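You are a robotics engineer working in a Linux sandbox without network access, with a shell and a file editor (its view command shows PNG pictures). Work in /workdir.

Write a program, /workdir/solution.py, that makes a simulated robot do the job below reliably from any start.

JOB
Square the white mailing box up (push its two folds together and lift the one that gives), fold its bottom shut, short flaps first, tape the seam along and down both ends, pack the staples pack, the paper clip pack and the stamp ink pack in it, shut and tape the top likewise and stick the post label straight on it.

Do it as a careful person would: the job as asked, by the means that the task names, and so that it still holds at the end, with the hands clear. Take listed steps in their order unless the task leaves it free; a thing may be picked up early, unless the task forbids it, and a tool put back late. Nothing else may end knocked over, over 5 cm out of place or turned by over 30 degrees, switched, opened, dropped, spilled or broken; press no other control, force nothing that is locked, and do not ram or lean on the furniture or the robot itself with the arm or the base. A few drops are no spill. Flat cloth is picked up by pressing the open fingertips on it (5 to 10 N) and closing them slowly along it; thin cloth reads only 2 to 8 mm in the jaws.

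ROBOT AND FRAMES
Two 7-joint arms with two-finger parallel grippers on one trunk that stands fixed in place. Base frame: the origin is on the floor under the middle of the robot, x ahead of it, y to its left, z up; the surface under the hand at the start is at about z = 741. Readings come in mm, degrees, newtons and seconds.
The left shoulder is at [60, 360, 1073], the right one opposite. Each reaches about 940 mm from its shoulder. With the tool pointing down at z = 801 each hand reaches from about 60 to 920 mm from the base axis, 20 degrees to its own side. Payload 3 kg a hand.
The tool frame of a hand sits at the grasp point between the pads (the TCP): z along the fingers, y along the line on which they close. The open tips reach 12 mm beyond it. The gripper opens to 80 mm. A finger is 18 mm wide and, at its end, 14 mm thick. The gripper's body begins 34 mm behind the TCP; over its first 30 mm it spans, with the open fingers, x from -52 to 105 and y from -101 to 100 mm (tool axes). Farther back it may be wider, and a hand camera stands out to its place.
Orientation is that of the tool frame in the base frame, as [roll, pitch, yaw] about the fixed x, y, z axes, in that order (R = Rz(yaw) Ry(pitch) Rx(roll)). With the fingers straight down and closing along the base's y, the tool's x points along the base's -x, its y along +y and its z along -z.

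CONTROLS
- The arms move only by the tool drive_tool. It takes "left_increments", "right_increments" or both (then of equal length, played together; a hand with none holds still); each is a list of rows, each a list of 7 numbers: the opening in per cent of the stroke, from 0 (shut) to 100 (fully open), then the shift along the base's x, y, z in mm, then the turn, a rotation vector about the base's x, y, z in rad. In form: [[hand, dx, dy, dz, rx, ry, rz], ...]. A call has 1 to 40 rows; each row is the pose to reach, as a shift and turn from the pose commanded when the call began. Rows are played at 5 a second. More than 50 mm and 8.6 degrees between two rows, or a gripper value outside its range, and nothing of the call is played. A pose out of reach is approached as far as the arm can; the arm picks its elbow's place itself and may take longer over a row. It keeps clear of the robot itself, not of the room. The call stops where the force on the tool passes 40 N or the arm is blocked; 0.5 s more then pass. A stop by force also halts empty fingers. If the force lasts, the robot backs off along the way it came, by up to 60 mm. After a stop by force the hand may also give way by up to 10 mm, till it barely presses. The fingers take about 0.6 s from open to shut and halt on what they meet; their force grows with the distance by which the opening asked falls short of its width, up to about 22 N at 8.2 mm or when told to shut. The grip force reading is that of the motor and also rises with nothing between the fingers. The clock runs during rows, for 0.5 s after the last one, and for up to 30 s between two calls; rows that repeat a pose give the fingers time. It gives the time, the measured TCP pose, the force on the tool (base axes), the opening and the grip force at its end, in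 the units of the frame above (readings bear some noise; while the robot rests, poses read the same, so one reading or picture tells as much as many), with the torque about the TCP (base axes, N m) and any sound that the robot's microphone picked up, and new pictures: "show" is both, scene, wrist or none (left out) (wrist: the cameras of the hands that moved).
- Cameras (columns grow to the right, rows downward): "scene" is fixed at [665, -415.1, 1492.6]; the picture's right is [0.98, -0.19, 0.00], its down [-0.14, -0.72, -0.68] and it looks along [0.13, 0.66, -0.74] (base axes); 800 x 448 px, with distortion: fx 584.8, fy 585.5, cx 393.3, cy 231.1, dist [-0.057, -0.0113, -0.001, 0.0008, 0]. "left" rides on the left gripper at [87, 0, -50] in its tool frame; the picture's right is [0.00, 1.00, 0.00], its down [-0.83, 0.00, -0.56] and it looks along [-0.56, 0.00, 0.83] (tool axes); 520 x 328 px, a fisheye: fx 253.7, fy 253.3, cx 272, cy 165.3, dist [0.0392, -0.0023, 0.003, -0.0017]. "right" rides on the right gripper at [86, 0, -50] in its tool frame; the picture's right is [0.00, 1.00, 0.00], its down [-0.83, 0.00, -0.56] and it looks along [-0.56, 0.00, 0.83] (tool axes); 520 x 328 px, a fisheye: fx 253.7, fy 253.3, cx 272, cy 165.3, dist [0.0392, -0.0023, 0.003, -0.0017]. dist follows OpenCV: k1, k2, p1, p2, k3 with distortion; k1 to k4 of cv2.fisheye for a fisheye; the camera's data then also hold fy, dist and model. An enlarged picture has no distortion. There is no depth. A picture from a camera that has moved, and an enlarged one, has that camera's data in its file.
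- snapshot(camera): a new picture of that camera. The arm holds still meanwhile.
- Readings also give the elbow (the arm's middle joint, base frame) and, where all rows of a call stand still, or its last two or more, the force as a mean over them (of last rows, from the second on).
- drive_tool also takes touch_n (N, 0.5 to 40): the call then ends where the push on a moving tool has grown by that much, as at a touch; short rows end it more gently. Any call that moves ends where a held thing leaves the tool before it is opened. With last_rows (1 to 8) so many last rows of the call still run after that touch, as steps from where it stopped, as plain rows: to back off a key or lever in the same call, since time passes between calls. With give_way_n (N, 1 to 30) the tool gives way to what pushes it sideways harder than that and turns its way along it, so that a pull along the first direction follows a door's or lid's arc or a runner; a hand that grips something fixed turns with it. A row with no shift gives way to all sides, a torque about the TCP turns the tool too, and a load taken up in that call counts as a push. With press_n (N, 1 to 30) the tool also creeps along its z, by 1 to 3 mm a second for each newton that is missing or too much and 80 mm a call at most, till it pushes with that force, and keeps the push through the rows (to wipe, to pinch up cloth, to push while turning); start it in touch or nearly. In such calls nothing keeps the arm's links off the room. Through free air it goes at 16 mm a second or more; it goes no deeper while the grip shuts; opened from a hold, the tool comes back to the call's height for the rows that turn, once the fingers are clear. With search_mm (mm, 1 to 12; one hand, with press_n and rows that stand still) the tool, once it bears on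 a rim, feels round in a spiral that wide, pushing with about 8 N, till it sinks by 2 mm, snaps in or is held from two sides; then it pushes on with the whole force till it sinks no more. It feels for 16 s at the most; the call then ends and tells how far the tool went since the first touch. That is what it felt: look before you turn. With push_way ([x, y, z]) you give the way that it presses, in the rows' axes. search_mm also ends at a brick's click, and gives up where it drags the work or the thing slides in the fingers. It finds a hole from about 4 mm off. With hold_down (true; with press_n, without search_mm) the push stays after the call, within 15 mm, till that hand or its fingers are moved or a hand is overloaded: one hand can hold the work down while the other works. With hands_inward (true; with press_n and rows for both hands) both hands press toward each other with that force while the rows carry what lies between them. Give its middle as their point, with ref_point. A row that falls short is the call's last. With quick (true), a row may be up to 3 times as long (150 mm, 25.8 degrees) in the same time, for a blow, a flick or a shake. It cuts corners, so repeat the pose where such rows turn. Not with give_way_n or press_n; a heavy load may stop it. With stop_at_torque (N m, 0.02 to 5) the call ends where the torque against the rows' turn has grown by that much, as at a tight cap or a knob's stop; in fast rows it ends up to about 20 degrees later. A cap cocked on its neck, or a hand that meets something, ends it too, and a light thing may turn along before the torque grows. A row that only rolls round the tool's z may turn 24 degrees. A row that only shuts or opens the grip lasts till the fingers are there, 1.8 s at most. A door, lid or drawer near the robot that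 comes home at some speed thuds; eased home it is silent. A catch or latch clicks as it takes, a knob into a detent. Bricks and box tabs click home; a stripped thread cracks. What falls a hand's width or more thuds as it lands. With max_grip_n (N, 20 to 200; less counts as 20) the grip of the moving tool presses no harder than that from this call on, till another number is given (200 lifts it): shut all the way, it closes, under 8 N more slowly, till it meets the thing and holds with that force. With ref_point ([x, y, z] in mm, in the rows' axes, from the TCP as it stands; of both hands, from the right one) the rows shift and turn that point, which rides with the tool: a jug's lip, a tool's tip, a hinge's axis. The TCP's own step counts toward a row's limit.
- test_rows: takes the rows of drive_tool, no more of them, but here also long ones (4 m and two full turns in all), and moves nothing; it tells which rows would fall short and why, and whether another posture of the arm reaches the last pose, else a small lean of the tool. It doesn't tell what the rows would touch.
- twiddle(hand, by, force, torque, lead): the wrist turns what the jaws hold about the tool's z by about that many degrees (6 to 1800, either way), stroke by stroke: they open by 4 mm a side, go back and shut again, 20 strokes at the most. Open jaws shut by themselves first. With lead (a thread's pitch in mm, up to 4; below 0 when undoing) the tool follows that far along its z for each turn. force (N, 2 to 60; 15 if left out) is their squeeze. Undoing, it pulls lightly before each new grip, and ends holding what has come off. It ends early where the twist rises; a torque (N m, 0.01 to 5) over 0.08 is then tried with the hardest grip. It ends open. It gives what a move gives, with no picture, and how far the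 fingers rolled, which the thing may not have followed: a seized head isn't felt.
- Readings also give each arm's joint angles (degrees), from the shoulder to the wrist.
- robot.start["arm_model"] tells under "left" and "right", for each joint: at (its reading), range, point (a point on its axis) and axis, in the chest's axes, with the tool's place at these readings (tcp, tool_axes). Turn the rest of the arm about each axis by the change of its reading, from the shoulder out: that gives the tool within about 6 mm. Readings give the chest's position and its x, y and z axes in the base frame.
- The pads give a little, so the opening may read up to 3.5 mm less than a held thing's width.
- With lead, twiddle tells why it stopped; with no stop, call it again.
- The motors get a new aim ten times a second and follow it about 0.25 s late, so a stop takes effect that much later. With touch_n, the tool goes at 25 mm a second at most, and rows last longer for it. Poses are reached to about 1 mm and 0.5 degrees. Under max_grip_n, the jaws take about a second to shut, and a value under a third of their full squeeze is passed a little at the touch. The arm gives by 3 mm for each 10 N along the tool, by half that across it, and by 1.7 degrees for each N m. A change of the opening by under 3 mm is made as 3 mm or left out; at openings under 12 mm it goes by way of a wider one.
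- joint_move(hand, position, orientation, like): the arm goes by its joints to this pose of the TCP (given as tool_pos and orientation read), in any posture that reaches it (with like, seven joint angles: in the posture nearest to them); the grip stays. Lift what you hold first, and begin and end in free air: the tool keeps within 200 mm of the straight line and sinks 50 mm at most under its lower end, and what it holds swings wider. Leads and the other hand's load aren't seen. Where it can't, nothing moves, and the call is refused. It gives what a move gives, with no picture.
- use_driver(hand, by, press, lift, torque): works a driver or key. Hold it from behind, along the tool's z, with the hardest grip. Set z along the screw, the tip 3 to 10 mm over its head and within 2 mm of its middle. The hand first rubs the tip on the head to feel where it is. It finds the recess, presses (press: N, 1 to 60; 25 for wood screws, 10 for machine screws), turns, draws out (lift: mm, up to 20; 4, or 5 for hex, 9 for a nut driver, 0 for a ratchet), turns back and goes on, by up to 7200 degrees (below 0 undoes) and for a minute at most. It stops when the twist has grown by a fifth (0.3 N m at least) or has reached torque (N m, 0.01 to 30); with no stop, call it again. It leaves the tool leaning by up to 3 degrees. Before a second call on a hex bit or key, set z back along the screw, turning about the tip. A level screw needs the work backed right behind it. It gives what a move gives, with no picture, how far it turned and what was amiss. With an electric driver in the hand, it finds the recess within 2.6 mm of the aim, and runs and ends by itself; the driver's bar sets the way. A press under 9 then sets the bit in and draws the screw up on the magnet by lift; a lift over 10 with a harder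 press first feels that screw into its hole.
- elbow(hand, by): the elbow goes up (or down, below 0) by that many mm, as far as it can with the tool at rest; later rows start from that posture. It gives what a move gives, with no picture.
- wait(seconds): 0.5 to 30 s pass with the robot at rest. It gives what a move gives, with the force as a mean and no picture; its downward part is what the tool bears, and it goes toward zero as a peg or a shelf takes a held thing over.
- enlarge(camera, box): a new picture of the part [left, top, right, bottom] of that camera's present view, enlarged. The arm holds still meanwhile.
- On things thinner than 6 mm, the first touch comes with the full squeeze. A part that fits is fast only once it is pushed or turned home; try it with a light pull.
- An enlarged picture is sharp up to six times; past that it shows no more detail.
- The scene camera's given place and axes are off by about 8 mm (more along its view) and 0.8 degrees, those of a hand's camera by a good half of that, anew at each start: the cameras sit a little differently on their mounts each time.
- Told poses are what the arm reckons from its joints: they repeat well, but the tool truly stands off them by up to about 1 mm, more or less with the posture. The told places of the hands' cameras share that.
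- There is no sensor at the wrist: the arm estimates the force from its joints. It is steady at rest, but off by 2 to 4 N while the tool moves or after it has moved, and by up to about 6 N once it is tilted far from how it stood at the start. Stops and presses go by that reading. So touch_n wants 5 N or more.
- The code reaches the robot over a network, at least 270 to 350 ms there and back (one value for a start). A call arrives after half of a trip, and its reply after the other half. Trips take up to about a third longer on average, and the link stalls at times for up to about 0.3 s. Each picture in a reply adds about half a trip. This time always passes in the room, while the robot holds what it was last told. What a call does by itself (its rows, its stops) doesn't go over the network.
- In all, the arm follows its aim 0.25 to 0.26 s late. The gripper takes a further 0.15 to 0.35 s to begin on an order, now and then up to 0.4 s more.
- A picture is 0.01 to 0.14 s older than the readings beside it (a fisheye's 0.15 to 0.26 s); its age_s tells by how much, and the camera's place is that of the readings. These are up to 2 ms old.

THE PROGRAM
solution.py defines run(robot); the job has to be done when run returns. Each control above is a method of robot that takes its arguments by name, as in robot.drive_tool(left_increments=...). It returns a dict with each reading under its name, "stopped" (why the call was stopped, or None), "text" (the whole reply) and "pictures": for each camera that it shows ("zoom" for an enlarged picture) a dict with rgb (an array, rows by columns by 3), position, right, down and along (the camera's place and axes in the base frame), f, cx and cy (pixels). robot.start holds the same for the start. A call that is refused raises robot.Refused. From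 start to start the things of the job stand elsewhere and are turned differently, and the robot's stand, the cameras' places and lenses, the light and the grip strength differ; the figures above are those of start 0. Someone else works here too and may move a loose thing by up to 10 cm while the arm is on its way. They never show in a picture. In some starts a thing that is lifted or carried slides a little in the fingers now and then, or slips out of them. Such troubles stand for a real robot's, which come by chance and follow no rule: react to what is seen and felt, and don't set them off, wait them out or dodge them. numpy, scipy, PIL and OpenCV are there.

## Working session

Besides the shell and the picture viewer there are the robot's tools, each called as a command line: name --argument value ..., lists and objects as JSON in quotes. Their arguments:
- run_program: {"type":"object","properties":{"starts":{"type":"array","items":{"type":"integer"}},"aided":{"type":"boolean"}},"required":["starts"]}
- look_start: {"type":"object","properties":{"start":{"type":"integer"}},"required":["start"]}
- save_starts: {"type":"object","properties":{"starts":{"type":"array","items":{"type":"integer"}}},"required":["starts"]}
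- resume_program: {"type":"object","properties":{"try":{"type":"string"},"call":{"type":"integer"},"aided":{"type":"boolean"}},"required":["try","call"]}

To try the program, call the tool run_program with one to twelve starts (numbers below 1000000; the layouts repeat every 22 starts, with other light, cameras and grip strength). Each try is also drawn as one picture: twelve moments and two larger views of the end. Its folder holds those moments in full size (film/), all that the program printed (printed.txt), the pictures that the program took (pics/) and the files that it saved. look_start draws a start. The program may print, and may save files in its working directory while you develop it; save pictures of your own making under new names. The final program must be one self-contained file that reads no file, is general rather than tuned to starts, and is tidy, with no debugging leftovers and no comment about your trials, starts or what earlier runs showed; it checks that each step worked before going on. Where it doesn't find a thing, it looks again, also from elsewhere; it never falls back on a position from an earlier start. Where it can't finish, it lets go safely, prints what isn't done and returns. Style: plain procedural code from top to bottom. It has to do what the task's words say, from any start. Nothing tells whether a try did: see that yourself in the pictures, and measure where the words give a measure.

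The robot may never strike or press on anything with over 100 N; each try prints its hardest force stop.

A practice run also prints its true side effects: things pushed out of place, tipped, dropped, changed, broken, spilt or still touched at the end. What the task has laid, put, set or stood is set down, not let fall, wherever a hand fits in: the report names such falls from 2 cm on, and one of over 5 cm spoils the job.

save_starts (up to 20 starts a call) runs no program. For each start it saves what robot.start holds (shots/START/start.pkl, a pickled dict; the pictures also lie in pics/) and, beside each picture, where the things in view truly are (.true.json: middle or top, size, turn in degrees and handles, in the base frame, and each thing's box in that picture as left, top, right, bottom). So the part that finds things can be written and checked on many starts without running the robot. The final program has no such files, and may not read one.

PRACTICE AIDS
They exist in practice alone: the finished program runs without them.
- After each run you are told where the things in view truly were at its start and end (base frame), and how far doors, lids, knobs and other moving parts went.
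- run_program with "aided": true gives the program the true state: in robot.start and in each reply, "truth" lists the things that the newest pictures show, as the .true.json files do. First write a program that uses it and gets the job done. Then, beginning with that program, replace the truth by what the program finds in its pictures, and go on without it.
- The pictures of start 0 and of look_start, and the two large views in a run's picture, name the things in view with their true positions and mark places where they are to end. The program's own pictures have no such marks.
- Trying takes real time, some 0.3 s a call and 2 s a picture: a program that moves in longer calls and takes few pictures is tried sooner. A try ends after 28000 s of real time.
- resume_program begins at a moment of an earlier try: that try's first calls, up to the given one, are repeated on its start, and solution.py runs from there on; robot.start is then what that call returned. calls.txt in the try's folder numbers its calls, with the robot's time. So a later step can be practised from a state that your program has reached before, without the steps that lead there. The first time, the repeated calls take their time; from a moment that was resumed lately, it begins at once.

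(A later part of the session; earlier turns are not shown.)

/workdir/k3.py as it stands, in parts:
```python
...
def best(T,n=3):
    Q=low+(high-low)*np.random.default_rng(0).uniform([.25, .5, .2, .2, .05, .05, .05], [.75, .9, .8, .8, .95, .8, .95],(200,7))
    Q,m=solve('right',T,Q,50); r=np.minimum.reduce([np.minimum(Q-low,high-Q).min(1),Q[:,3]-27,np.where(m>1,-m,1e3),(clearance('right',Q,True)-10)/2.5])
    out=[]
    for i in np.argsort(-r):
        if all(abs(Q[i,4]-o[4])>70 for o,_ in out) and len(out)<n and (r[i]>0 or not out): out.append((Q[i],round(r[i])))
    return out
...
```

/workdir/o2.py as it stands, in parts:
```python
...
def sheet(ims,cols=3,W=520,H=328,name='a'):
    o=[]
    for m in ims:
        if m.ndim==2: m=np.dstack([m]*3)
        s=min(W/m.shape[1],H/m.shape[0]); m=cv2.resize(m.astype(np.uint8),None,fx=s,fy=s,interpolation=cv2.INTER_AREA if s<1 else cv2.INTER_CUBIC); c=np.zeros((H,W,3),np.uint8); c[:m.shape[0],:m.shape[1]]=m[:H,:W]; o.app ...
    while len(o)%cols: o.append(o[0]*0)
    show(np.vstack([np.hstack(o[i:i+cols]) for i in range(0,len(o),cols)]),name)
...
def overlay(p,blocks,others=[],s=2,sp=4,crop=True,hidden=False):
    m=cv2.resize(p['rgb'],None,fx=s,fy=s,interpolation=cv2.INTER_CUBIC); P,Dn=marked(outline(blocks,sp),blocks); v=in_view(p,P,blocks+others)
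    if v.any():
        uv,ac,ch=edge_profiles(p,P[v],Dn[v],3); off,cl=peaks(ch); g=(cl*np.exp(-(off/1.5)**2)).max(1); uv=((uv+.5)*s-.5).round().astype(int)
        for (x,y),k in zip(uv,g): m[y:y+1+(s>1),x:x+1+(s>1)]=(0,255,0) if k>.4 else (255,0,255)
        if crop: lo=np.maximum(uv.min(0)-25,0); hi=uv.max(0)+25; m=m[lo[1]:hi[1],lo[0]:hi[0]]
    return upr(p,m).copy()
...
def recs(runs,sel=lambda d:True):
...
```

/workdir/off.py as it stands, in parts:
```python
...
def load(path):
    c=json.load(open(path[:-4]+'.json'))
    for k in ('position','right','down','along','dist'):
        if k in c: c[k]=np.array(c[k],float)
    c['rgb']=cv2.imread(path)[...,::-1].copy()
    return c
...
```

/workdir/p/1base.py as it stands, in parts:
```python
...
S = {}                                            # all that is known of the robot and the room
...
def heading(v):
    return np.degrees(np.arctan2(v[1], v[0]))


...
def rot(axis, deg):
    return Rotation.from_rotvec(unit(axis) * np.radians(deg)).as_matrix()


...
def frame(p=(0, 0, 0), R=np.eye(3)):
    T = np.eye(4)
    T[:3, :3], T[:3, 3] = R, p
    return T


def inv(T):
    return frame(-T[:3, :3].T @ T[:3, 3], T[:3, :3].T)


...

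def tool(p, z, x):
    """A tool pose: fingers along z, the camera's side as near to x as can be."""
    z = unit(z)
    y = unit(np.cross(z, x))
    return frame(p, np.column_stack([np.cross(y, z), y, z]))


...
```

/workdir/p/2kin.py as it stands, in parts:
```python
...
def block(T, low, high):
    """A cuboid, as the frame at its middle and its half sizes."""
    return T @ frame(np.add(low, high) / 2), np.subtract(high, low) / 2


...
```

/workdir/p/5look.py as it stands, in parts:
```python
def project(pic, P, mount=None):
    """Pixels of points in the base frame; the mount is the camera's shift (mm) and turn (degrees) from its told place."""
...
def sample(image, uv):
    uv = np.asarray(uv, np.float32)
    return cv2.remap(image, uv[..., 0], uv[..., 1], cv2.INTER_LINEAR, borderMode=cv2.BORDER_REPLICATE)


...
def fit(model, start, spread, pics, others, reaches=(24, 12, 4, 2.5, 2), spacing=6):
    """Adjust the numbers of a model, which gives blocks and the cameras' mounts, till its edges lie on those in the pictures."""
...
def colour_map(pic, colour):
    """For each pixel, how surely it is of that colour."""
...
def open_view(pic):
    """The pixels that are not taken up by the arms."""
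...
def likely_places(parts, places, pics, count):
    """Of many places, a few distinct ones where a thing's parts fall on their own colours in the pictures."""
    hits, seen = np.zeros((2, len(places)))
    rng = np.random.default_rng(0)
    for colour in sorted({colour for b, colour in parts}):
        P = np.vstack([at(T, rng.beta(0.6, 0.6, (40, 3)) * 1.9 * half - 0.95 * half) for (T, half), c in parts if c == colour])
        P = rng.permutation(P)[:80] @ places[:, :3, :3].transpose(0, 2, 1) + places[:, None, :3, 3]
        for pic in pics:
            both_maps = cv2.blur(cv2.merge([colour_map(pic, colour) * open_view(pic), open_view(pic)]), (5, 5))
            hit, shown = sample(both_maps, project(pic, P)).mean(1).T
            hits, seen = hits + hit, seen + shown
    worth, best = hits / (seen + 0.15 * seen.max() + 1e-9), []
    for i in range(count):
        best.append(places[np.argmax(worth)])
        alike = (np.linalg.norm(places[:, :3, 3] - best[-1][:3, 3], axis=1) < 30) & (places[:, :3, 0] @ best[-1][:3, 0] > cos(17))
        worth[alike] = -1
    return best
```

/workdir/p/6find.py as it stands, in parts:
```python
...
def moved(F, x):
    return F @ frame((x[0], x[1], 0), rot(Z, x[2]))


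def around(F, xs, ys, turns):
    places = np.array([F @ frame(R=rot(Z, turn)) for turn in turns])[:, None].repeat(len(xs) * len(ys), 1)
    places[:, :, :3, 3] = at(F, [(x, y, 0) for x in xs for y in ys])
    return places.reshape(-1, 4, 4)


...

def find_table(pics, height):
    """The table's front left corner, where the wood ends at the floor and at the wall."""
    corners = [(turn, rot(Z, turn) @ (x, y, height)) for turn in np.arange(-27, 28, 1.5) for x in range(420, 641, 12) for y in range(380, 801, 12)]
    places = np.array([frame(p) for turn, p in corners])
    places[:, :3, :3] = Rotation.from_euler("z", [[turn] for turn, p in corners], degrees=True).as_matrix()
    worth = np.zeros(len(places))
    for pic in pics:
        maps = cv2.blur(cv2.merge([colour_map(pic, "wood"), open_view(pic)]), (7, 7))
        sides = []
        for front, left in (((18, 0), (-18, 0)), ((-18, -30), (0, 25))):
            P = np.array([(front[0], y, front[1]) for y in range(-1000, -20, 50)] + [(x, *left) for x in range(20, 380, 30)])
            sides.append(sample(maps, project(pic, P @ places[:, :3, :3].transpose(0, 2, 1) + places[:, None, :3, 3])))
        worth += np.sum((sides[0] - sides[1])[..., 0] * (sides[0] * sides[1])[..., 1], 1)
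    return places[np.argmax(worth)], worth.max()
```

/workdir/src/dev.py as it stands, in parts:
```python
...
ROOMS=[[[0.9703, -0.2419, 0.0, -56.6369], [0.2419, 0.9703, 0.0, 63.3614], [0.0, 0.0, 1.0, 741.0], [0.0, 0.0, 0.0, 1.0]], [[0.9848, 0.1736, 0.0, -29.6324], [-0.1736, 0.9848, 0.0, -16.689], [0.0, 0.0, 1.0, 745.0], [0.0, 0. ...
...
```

View /workdir/v/a.png

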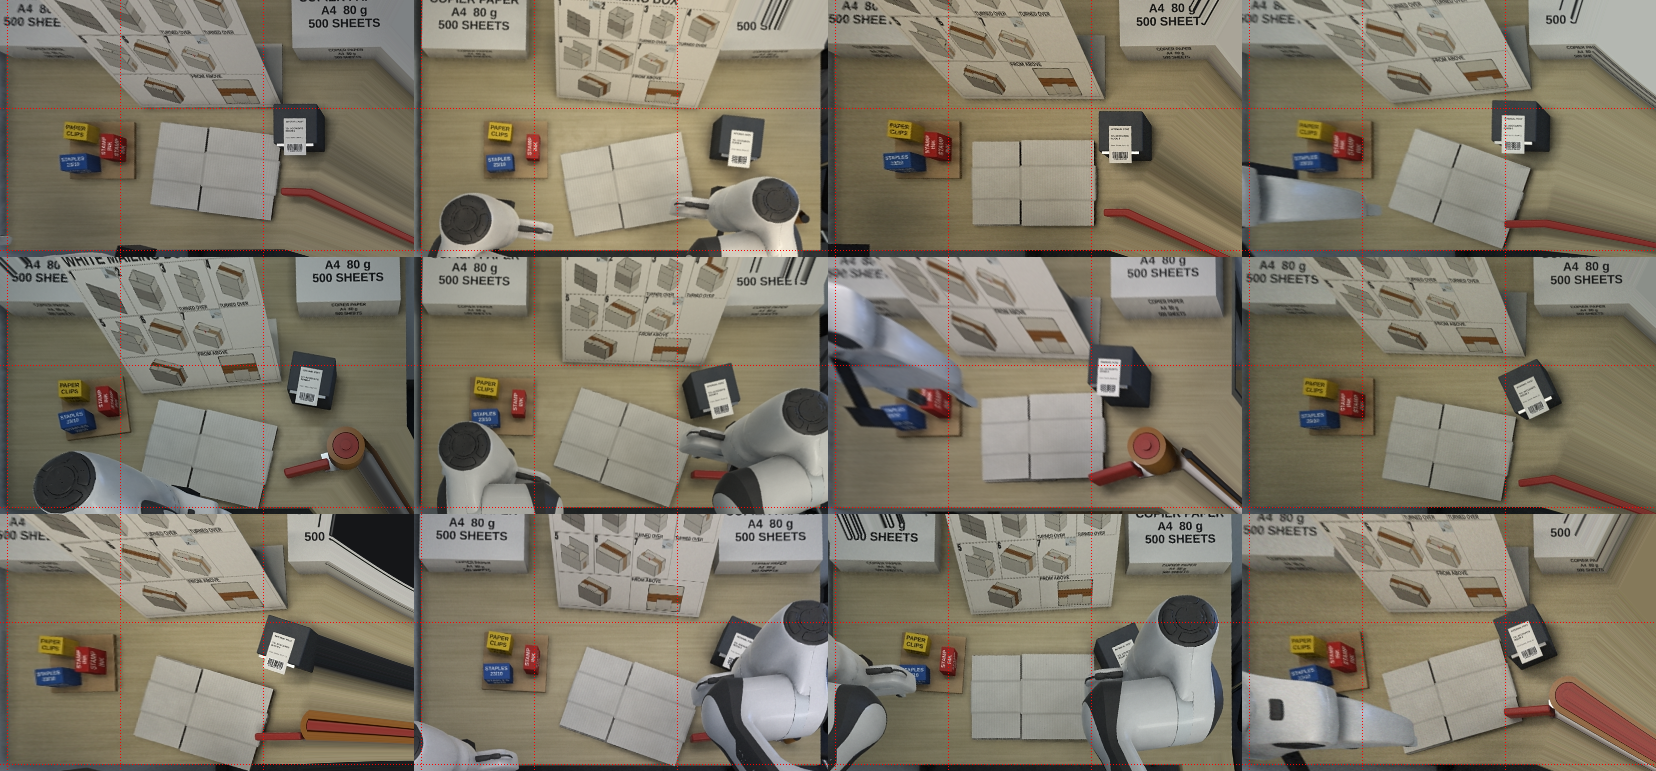

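```bash
cd /workdir
python3 - <<'E'
s=open('/workdir/p/6find.py').read()
s=s[:s.index("def find_table")]+'''def find_table(pics, height):
    """The table's front left corner, where the wood ends at the floor and at the wall."""
    def rim(off, z):
        return [(off, y, z) for y in range(-1160, -20, 60)] + [(x, y, 0) for x in range(20, 380, 45) for y in (-off, off - 1200)]

    F = frame((525, 570, height))
    for xs, ys, turns, off in ((np.arange(-250, 251, 20),) * 2 + (np.arange(-27, 28, 2), 25), (np.arange(-32, 33, 4),) * 2 + (np.arange(-3, 3.1, 0.3), 6)):
        places = around(F, xs, ys, turns)
        worth = np.zeros(len(places))
        for pic in pics:
            maps = cv2.blur(cv2.merge([colour_map(pic, "wood"), open_view(pic)]), (7, 7))
            on, beside = (sample(maps, project(pic, at_each(places, P))) for P in (rim(off, 0), rim(-off, -27)))
            worth += np.sum((on - beside)[..., 0] * (on * beside)[..., 1], 1)
        F = places[np.argmax(worth)]
    return F, worth.max()
'''
open('/workdir/p/6find.py','w').write(s)
s=open('/workdir/p/5look.py').read()
s=s.replace("P = rng.permutation(P)[:80] @ places[:, :3, :3].transpose(0, 2, 1) + places[:, None, :3, 3]","P = at_each(places, rng.permutation(P)[:80])")
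open('/workdir/p/5look.py','w').write(s)
s=open('/workdir/p/1base.py').read()
s=s.replace("def tool(p",'''def at_each(frames, points):
    return np.asarray(points, float) @ frames[:, :3, :3].transpose(0, 2, 1) + frames[:, None, :3, 3]


def tool(p''')
open('/workdir/p/1base.py','w').write(s)
E
cat > t2.py <<'E'
exec(open('o2.py').read())
ims=[]; TB=pickle.load(open('tables.pkl','rb'))
for d,pics in recs(['53','59'],lambda d:d['kind']=='calib'):
    T,w=find_table(pics,d['zt']); i=int(d['id'].split()[0].split('_')[1]); e=inv(TB[i])@T; print(i,e[:2,3],heading(e[:,0]).round(1),w.round())
    def lf(k): return block(frame((0,0,k[3]),rot(Y,k[0])),(0,-k[1],0),(3,k[1],k[2]))
    k0=[30,210,297,3]; best=[]
    for F in likely_places([(lf(k0),'card')],around(T,range(300,520,15),range(-750,-450,15),range(-15,16,3)),pics,3):
        md=lambda x:([(moved(F,x)@lf(x[3:])[0],lf(x[3:])[1])],S['mount'])
        for tl in(20,30,40):
            x,m=fit(md,[0,0,0,tl,*k0[1:]],[15,15,4,6,.1,.1,3],pics,[],spacing=10); best.append((m,x,md(x)[0],inv(T)@moved(F,x)))
    m,x,B,e=max(best,key=lambda b:b[0]); print('  ',round(m,2),x[3:],e[:2,3],heading(e[:,0]).round(1))
    ims+=[overlay(pics[k],B,s=1,sp=10,crop=False) for k in (8,3)]
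sheet(ims[:6],2,800,448)
E
python3 t2.py
```

```text
9 [0.9 4.7] -0.1 98.0
   0.81 [ 31.  210.  297.    3.7] [ 417.7 -608.5] 0.6
0 [ 0.3 -4.1] -0.1 49.0
   0.8 [ 30.1 210.  297.    3.6] [ 428.  -613.5] 0.2
13 [4.2 2.8] -0.2 57.0
   0.82 [ 30.3 210.  297.    4. ] [ 424.6 -600.5] -2.8
4 [ 0.5 -3.7] -0.3 70.0
   0.81 [ 30.3 210.  297.    4.4] [ 453.  -594.6] 0.1
7 [-0.1  0.5] 0.0 89.0
   0.84 [ 28.9 210.  297.    2.2] [ 451.9 -615.7] -3.3
```

```bash
cd /workdir && ls && wc -l p/*.py
```

```text
__pycache__
b.py
cal.py
dry.py
ev.py
exp
ikfit.py
k1.py
k2.py
k3.py
k4.py
k5.py
mk.sh
mounts.pkl
o2.py
off.py
p
pics
pr.sh
rooms.pkl
runs
shots
solution.py
src
start0
t.py
t2.py
tables.pkl
tile.py
v
x.py
  189 p/1base.py
  187 p/2kin.py
  153 p/3ways.py
   49 p/4shape.py
  189 p/5look.py
   97 p/6find.py
  369 p/7job.py
   95 p/dev.py
   34 p/devtruth.py
 1362 total
```

```bash
cd /workdir && cat p/1base.py p/2kin.py
```

```text
import numpy as np
import cv2
from scipy.spatial.transform import Rotation
from scipy.spatial.distance import cdist
from scipy.optimize import least_squares

HANDS = ("left", "right")
SIDE = {"left": 1, "right": -1}
X, Y, Z = np.eye(3)
TIP = (9, 0, 12)                                  # the fingertips' edge on the camera's side
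HALF_L, HALF_W, HALF_H, FLAP = 110, 75.5, 50.5, 75    # the box: inside length and width, long flaps' hinges, flaps
LABEL_SIDE = 42                                   # from the seam to the label's middle
STANDING, UPRIGHT = 176.5, 102.5                  # the height of the rim: the box on its open flaps, on its shut bottom
PACKS = {"staples pack": (75, 45, 35), "paper clip pack": (48, 65, 30), "stamp ink pack": (70, 36, 36)}
STOWAGE = {"staples pack": ((-21.5, 3), 28, 20), "paper clip pack": ((45.5, 3), -13, 26), "stamp ink pack": ((-10, 38), 18, 20)}
COLOURS = {                                       # against white card, in logs: brightness, red to green, green to blue
    "card": ((-1.1, 1), (-.06, .05), (-.08, .08)), "paper": ((-.45, 1), (-.07, .05), (-.1, .08)),
    "dark": ((-4, -.65), (-.15, .05), (-.22, .05)), "wood": ((-1, .3), (0, .25), (.09, .32)),
    "board": ((-1.3, .2), (.095, .25), (.1, .35)), "tape": ((-2, .3), (.18, .5), (.2, .8)),
    "red": ((-3, .3), (.4, 3), (-.3, .28)), "yellow": ((-2, .3), (-.05, .26), (.45, 3)), "blue": ((-3, .3), (-3, -.1), (-3, -.2))}
S = {}                                            # all that is known of the robot and the room


class Trouble(Exception):
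    """A step that cannot be done."""


def sin(deg):
    return np.sin(np.radians(deg))


def cos(deg):
    return np.cos(np.radians(deg))


def heading(v):
    return np.degrees(np.arctan2(v[1], v[0]))


def unit(v):
    v = np.asarray(v, float)
    return v / np.linalg.norm(v)


def rot(axis, deg):
    return Rotation.from_rotvec(unit(axis) * np.radians(deg)).as_matrix()


def rotvec(R):
    return Rotation.from_matrix(R).as_rotvec()


def frame(p=(0, 0, 0), R=np.eye(3)):
    T = np.eye(4)
    T[:3, :3], T[:3, 3] = R, p
    return T


def inv(T):
    return frame(-T[:3, :3].T @ T[:3, 3], T[:3, :3].T)


def at(T, p):
    return np.asarray(p, float) @ T[:3, :3].T + T[:3, 3]


def at_each(frames, points):
    return np.asarray(points, float) @ frames[:, :3, :3].transpose(0, 2, 1) + frames[:, None, :3, 3]


def tool(p, z, x):
    """A tool pose: fingers along z, the camera's side as near to x as can be."""
    z = unit(z)
    y = unit(np.cross(z, x))
    return frame(p, np.column_stack([np.cross(y, z), y, z]))


def shifted(T, d):
    return frame(T[:3, 3] + d, T[:3, :3])


def turned(T, axis, deg, about):
    R = rot(axis, deg)
    return frame(about + R @ (T[:3, 3] - about), R @ T[:3, :3])


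def facing(F, turn=0):
    """The frame turned by that much about the vertical, and by half a turn more if x would point at the robot."""
    F = F @ frame(R=rot(Z, turn))
    return F @ frame(R=rot(Z, 180 * (F[:2, 0] @ F[:2, 3] < 0)))


def measured(hand):
    r = S["last"]
    return frame(r[hand + "_tool_pos"], Rotation.from_euler("xyz", r[hand + "_orientation"], degrees=True).as_matrix())


def force(hand):
    return np.array(S["last"][hand + "_wrist_force"], float)


def width(hand):
    return S["last"][hand + "_gripper_width"]


def note(reply):
    S["last"].update(reply)
    return reply


def begin(robot):
    S.update(robot=robot, last=dict(robot.start), model=robot.start.get("arm_model"), chest=robot.start["chest position"])
    S.update(at={}, solids={}, load={})
    S["aim"] = {h: measured(h) for h in HANDS}
    S["grip"] = {h: width(h) for h in HANDS}


def between(A, B, t):
    w = rotvec(B[:3, :3] @ A[:3, :3].T)
    return frame(A[:3, 3] + t * (B[:3, 3] - A[:3, 3]), Rotation.from_rotvec(t * w).as_matrix() @ A[:3, :3])


def gap(A, B):
    return np.linalg.norm(A[:3, 3] - B[:3, 3]), np.degrees(np.linalg.norm(rotvec(B[:3, :3] @ A[:3, :3].T)))


def pieces(ways, step, turn):
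    """Cut ways that are played together into rows of at most that step and turn."""
    legs = max(len(w) for w in ways)
    ways = [w + w[-1:] * (legs - len(w)) for w in ways]
    rows = [[] for w in ways]
    for i in range(legs - 1):
        n = max(1, int(np.ceil(np.max([np.divide(gap(w[i], w[i + 1]), (step, turn)) for w in ways]) - 1e-6)))
        for w, row in zip(ways, rows):
            row += [between(w[i], w[i + 1], (k + 1) / n) for k in range(n)]
    return rows


def move(ways, step=30.0, turn=6.0, **options):
    """Drive one or both hands through their lists of poses; gives all that the robot told meanwhile."""
    poses = dict(zip(ways, pieces([[S["aim"][hand]] + list(w) for hand, w in ways.items()], step, turn)))
    told = ""
    for first in range(0, max(map(len, poses.values())), 40):
        rows = {}
        for hand in ways:
            A, part = S["aim"][hand], poses[hand][first:first + 40]
            rows[hand + "_increments"] = [np.r_[np.clip(S["grip"][hand] / 0.8, 0, 100), T[:3, 3] - A[:3, 3],
                                                rotvec(T[:3, :3] @ A[:3, :3].T)].tolist() for T in part]
        reply = note(S["robot"].drive_tool(**rows, **options))
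        told += reply["text"]
        S["aim"].update({hand: poses[hand][first:first + 40][-1] for hand in ways})
        short = "out of reach" in told or "would meet" in told
        if reply["stopped"] or short:
            S["aim"].update({hand: measured(hand) for hand in (HANDS if reply["stopped"] else ways)})
            if short or "touch_n" not in options:
                raise Trouble(reply["stopped"] or "a hand fell short of its way")
            break
    return told


def go(hand, *poses, **options):
    return move({hand: poses}, **options)


def part(ways, first, last=None):
    return {hand: way[first:last] or way[-1:] for hand, way in ways.items()}


def placed(F, ways):
    return {hand: [F @ T for T in way] for hand, way in ways.items()}


def grip(hand, mm):
    if abs(S["grip"][hand] - mm) > 1:
        S["grip"][hand] = mm
        go(hand, S["aim"][hand])
    return width(hand)


def wait(seconds):
    note(S["robot"].wait(seconds=seconds))


def touch_down(hand, depth):
    """Lower the hand till it touches; gives its pose there."""
    go(hand, shifted(S["aim"][hand], -depth * Z), step=2, touch_n=6)
    if not S["last"]["stopped"]:
        raise Trouble("the %s hand felt nothing under it" % hand)
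    return measured(hand)


def chain(hand, Q):
    """Tool poses, joint points and joint axes for rows of joint angles (degrees)."""
    m = S["model"][hand]
    Q = np.radians(np.atleast_2d(Q) - m["at"])
    R, t = np.tile(np.eye(3), (len(Q), 1, 1)), np.tile(np.array(S["chest"], float), (len(Q), 1))
    points, axes = [], []
    for p, a, angle in zip(np.array(m["point"], float), map(unit, m["axis"]), Q.T[:, :, None, None]):
        points.append(R @ p + t)
        axes.append(R @ a)
        K = np.cross(np.eye(3), a)
        R = R @ (np.eye(3) + np.sin(angle) * K + (1 - np.cos(angle)) * (K @ K))
        t = points[-1] - R @ p
    T = np.tile(np.eye(4), (len(Q), 1, 1))
    T[:, :3, :3], T[:, :3, 3] = R, t
    return T @ tool(m["tcp"], m["tool_axes"][2], m["tool_axes"][0]), np.stack(points, 1), np.stack(axes, 1)


def solve(hand, goal, Q, rounds=4):
    """Joint angles for a tool pose, by least steps from each row of Q, and by how much they miss it."""
    low, high = np.array(S["model"][hand]["range"]).T
    Q = np.atleast_2d(Q).astype(float)
    for i in range(rounds + 1):
        T, points, axes = chain(hand, Q)
        miss = np.hstack([(goal[..., :3, 3] - T[:, :3, 3]) / 300, rotvec(goal[..., :3, :3] @ T[:, :3, :3].transpose(0, 2, 1))])
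        size = np.linalg.norm(miss, axis=1)
        if i == rounds:
            return Q, size * 300
        Jt = np.concatenate([np.cross(axes, T[:, None, :3, 3] - points) / 300, axes], 2)
        step = Jt @ np.linalg.solve(Jt.transpose(0, 2, 1) @ Jt + 0.003 * np.eye(6), miss[..., None])
        Q = np.clip(Q + np.degrees(step[..., 0]) * np.minimum(1, 0.4 / (size + 1e-9))[:, None], low, high)


HAND_BALLS = np.array([(0, y, z, r) for y in (-80, -40, 0, 40, 80) for z, r in ((-56, 22), (-88, 27))]
                      + [(-38, 0, -62, 19), (93, 0, -65, 22), (55, 0, -85, 15), (0, 0, -135, 48), (0, 0, -195, 50),
                         (0, 0, -250, 50)], float)


def hand_balls(opening):
    return np.vstack([HAND_BALLS, [(0, s * (opening / 2 + y), z, r) for s in (-1, 1) for y, z, r in ((7, 2, 10), (12, -22, 14))]])


def balls(hand, Q):
    """The arm, its hand and the hand's load as balls: their middles for each row of Q, and their radii."""
    T, points, axes = chain(hand, Q)
    own = np.vstack([hand_balls(S["grip"][hand]), *S["load"].get(hand, [])])
    elbow, wrist, along = points[:, 3], points[:, 5], axes[:, 4]
    along = along * np.sign(np.sum(along * (wrist - elbow), 1, keepdims=True))
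    lobe = -SIDE[hand] * axes[:, 5]
    arm = [elbow + 52 * axes[:, 3], elbow - 52 * axes[:, 3], points[:, 2], (points[:, 1] + points[:, 2]) / 2]
    arm += [wrist - back * along + out * lobe for back, out in ((300, 0), (220, 0), (165, 55), (85, 85), (0, 80), (0, 0))]
    middles = np.concatenate([np.stack(arm, 1), own[:, :3] @ T[:, :3, :3].transpose(0, 2, 1) + T[:, None, :3, 3]], 1)
    return middles, np.r_[60, 60, 60, 60, 60, 60, 52, 46, 58, 58, own[:, 3]]


def block(T, low, high):
    """A cuboid, as the frame at its middle and its half sizes."""
    return T @ frame(np.add(low, high) / 2), np.subtract(high, low) / 2


def distance(P, blocks):
    """From each point to the nearest of the blocks; below zero inside one."""
    least = np.full(np.shape(P)[:-1], 1e3)
    for T, half in blocks:
        d = np.abs(at(inv(T), P)) - half
        least = np.minimum(least, np.linalg.norm(np.maximum(d, 0), axis=-1) + np.minimum(d.max(-1), 0))
    return least


def solids(*without):
    return [b for name, blocks in S["solids"].items() if name not in without for b in blocks]


def clearance(hand, Q, blocks):
    """For each row of Q, the least distance to the blocks and to the other arm."""
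    other = HANDS[hand == "left"]
    (P, r), (P2, r2) = balls(hand, Q), balls(other, joints(other))
    apart = (cdist(P.reshape(-1, 3), P2[0]) - r2).min(1).reshape(len(P), -1) - 10
    return (np.minimum(distance(P, blocks), apart) - r).min(1)


def hand_clearance(way, opening, places, blocks):
    """For each place of a way, how near the hand comes to the blocks."""
    own = hand_balls(opening)
    P = np.array([at(T, own[:, :3]) for T in way])
    return (distance(np.array([at(F, P) for F in places]), blocks) - own[:, 3]).min((1, 2))


def joints(hand):
    return np.array(S["last"][hand + "_joint angles"], float)


def postures(hand, way, places, blocks, count, local=()):
    """For each place of a way (and of local blocks), joint angles to begin with and the room that the arm keeps along it."""
    low, high = np.array(S["model"][hand]["range"]).T
    share = np.random.default_rng(0).uniform([.3, .55, .25, .4, .15, .25, .1], [.7, .85, .75, .75, .85, .7, .9], (count - 1, 7))
    Q = np.tile(np.vstack([joints(hand), low + (high - low) * share]), (len(places), 1))
    F = np.repeat(places, count, axis=0)
    first = Q = solve(hand, F @ way[0], Q, 30)[0]
    room = np.full(len(Q), 1e3)
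    for T in pieces([way[:1] + way], 60, 12)[0]:
        Q, miss = solve(hand, F @ T, Q, 3)
        P, r = balls(hand, Q)
        P = P[:, :10]
        apart = np.minimum(distance(P, blocks), distance((P - F[:, None, :3, 3]) @ F[:, :3, :3], local)) - r[:10]
        room = np.minimum.reduce([room, np.minimum(Q - low, high - Q).min(1), Q[:, 3] - 27, np.where(miss > 1, -miss, 1e3),
                                  apart.min(1) / 2.5])
    return first.reshape(-1, count, 7), room.reshape(-1, count)


def posture(hand, way):
    """The joint angles at the first pose from which the arm follows the way with most room, and that room."""
    (first,), (room,) = postures(hand, way, [np.eye(4)], solids("wings"), 80)
    worth = np.minimum(room, 15 + 0.3 * (np.minimum(room, 35) - 15)) + np.clip(clearance(hand, first, []), -10, 20) / 3
    shoulder, elbow, wrist = chain(hand, first)[1].transpose(1, 0, 2)[1:6:2]
    across = np.cross(Z, wrist - shoulder) * SIDE[hand]
    elbow_out = np.sum((elbow - shoulder) * across, 1) / np.linalg.norm(across, axis=1)
    best = np.argmax(worth + np.minimum(elbow_out, 0) / 20 - 0.02 * np.linalg.norm(first - joints(hand), axis=1))
    return first[best], room[best]


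def route(hand, goal, seed=0):
    """Joint angles to pass on a clear way to the goal."""
    low, high = np.array(S["model"][hand]["range"]).T
    here = joints(hand)
    rng = np.random.default_rng(seed)
    t = np.linspace(0, 1, 14)[:, None]
    ends = clearance(hand, [here, goal], solids()).min()

    def worth(vias):
        stops = np.concatenate([np.tile(here, (len(vias), 1, 1)), vias, np.tile(goal, (len(vias), 1, 1))], 1)
        Q = (stops[:, :-1, None] + t * np.diff(stops, axis=1)[:, :, None]).reshape(-1, 7)
        free = clearance(hand, Q, solids()).reshape(len(vias), -1)
        path = chain(hand, Q)[0][:, :3, 3].reshape(len(vias), -1, 3)
        length = np.linalg.norm(np.diff(stops, axis=1), axis=2).sum(1) + np.linalg.norm(np.diff(path, axis=1), axis=2).sum(1) / 2
        return -np.mean(np.maximum(50 - free, 0)**2, 1) - 30 * np.maximum(25 - free.min(1), 0) - 0.3 * length, free.min(1)

    def raised(q):
        T, out = chain(hand, q)[0][0], Y if hand == "left" else -Y
        steps = (0 * Z, 80 * Z, 180 * Z, 280 * Z, 150 * (Z - X), 100 * Z + 150 * out)
        return [solve(hand, shifted(T, d), q, 10)[0][0] for d in steps]

    vias = here + np.array([[1 / 3], [2 / 3]]) * (goal - here)
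    if not seed and worth(vias[None])[1][0] > min(35, ends - 1):
        return [goal]
    tries = np.clip([vias] + [[a, b] for b in raised(goal) for a in raised(here)], low + 5, high - 5)
    for spread in (16, 8, 0):
        score, free = worth(tries)
        best = np.argmax(score + seed * rng.normal(0, 30, len(score)))
        vias = tries[best]
        tries = np.clip(vias + rng.normal(0, spread, (40, 2, 7)) * np.linspace(0, 1, 40)[:, None, None], low + 5, high - 5)
    log("route", hand, "free %.0f ends %.0f" % (free[best], ends), loud=free[best] < 8)  # DEV
    if free[best] < min(10, ends - 2):
        raise Trouble("no clear way for the %s arm" % hand)
    return [*vias, goal]


def park(hand):
    table = S["at"]["table"]
    x, y, z = at(inv(table), rot(Z, heading(S["at"]["box"][:3, 3])) @ (470, 350 * SIDE[hand], 0))
    travel(hand, [tool(at(table, (x, min(y, -170), 320)), -Z, -X)])


def travel(hand, way, other_idle=False):
    """Bring the hand through free air to the first pose of a way, in a posture that suits the rest of it."""
    goal, room = posture(hand, way)
    if other_idle and clearance(hand, goal, [])[0] < 15:
        park(HANDS[hand == "left"])
        goal, room = posture(hand, way)
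    log("travel", hand, goal, "room %.0f" % room, loud=room < 8)  # DEV
    if room < -3 or clearance(hand, goal, [])[0] < -12:
        raise Trouble("the %s arm cannot reach its work" % hand)
    for seed in range(4):
        try:
            for stop in route(hand, goal, seed):
                here = joints(hand)
                far = np.max(np.abs(stop - here) / ([50] * 6 + [75 if hand in S["load"] else 150]))
                for q in np.linspace(here, stop, int(far) + 2)[1:] if far > 0.06 else []:
                    T = chain(hand, q)[0][0]
                    angles = Rotation.from_matrix(T[:3, :3]).as_euler("xyz", degrees=True)
                    note(S["robot"].joint_move(hand=hand, position=T[:3, 3].tolist(), orientation=angles.tolist(), like=q.tolist()))
                    S["aim"][hand] = T
            return go(hand, way[0])
        except S["robot"].Refused as e:
            print("refused", e, q)  # DEV
    raise Trouble("no clear way for the %s arm" % hand)
```

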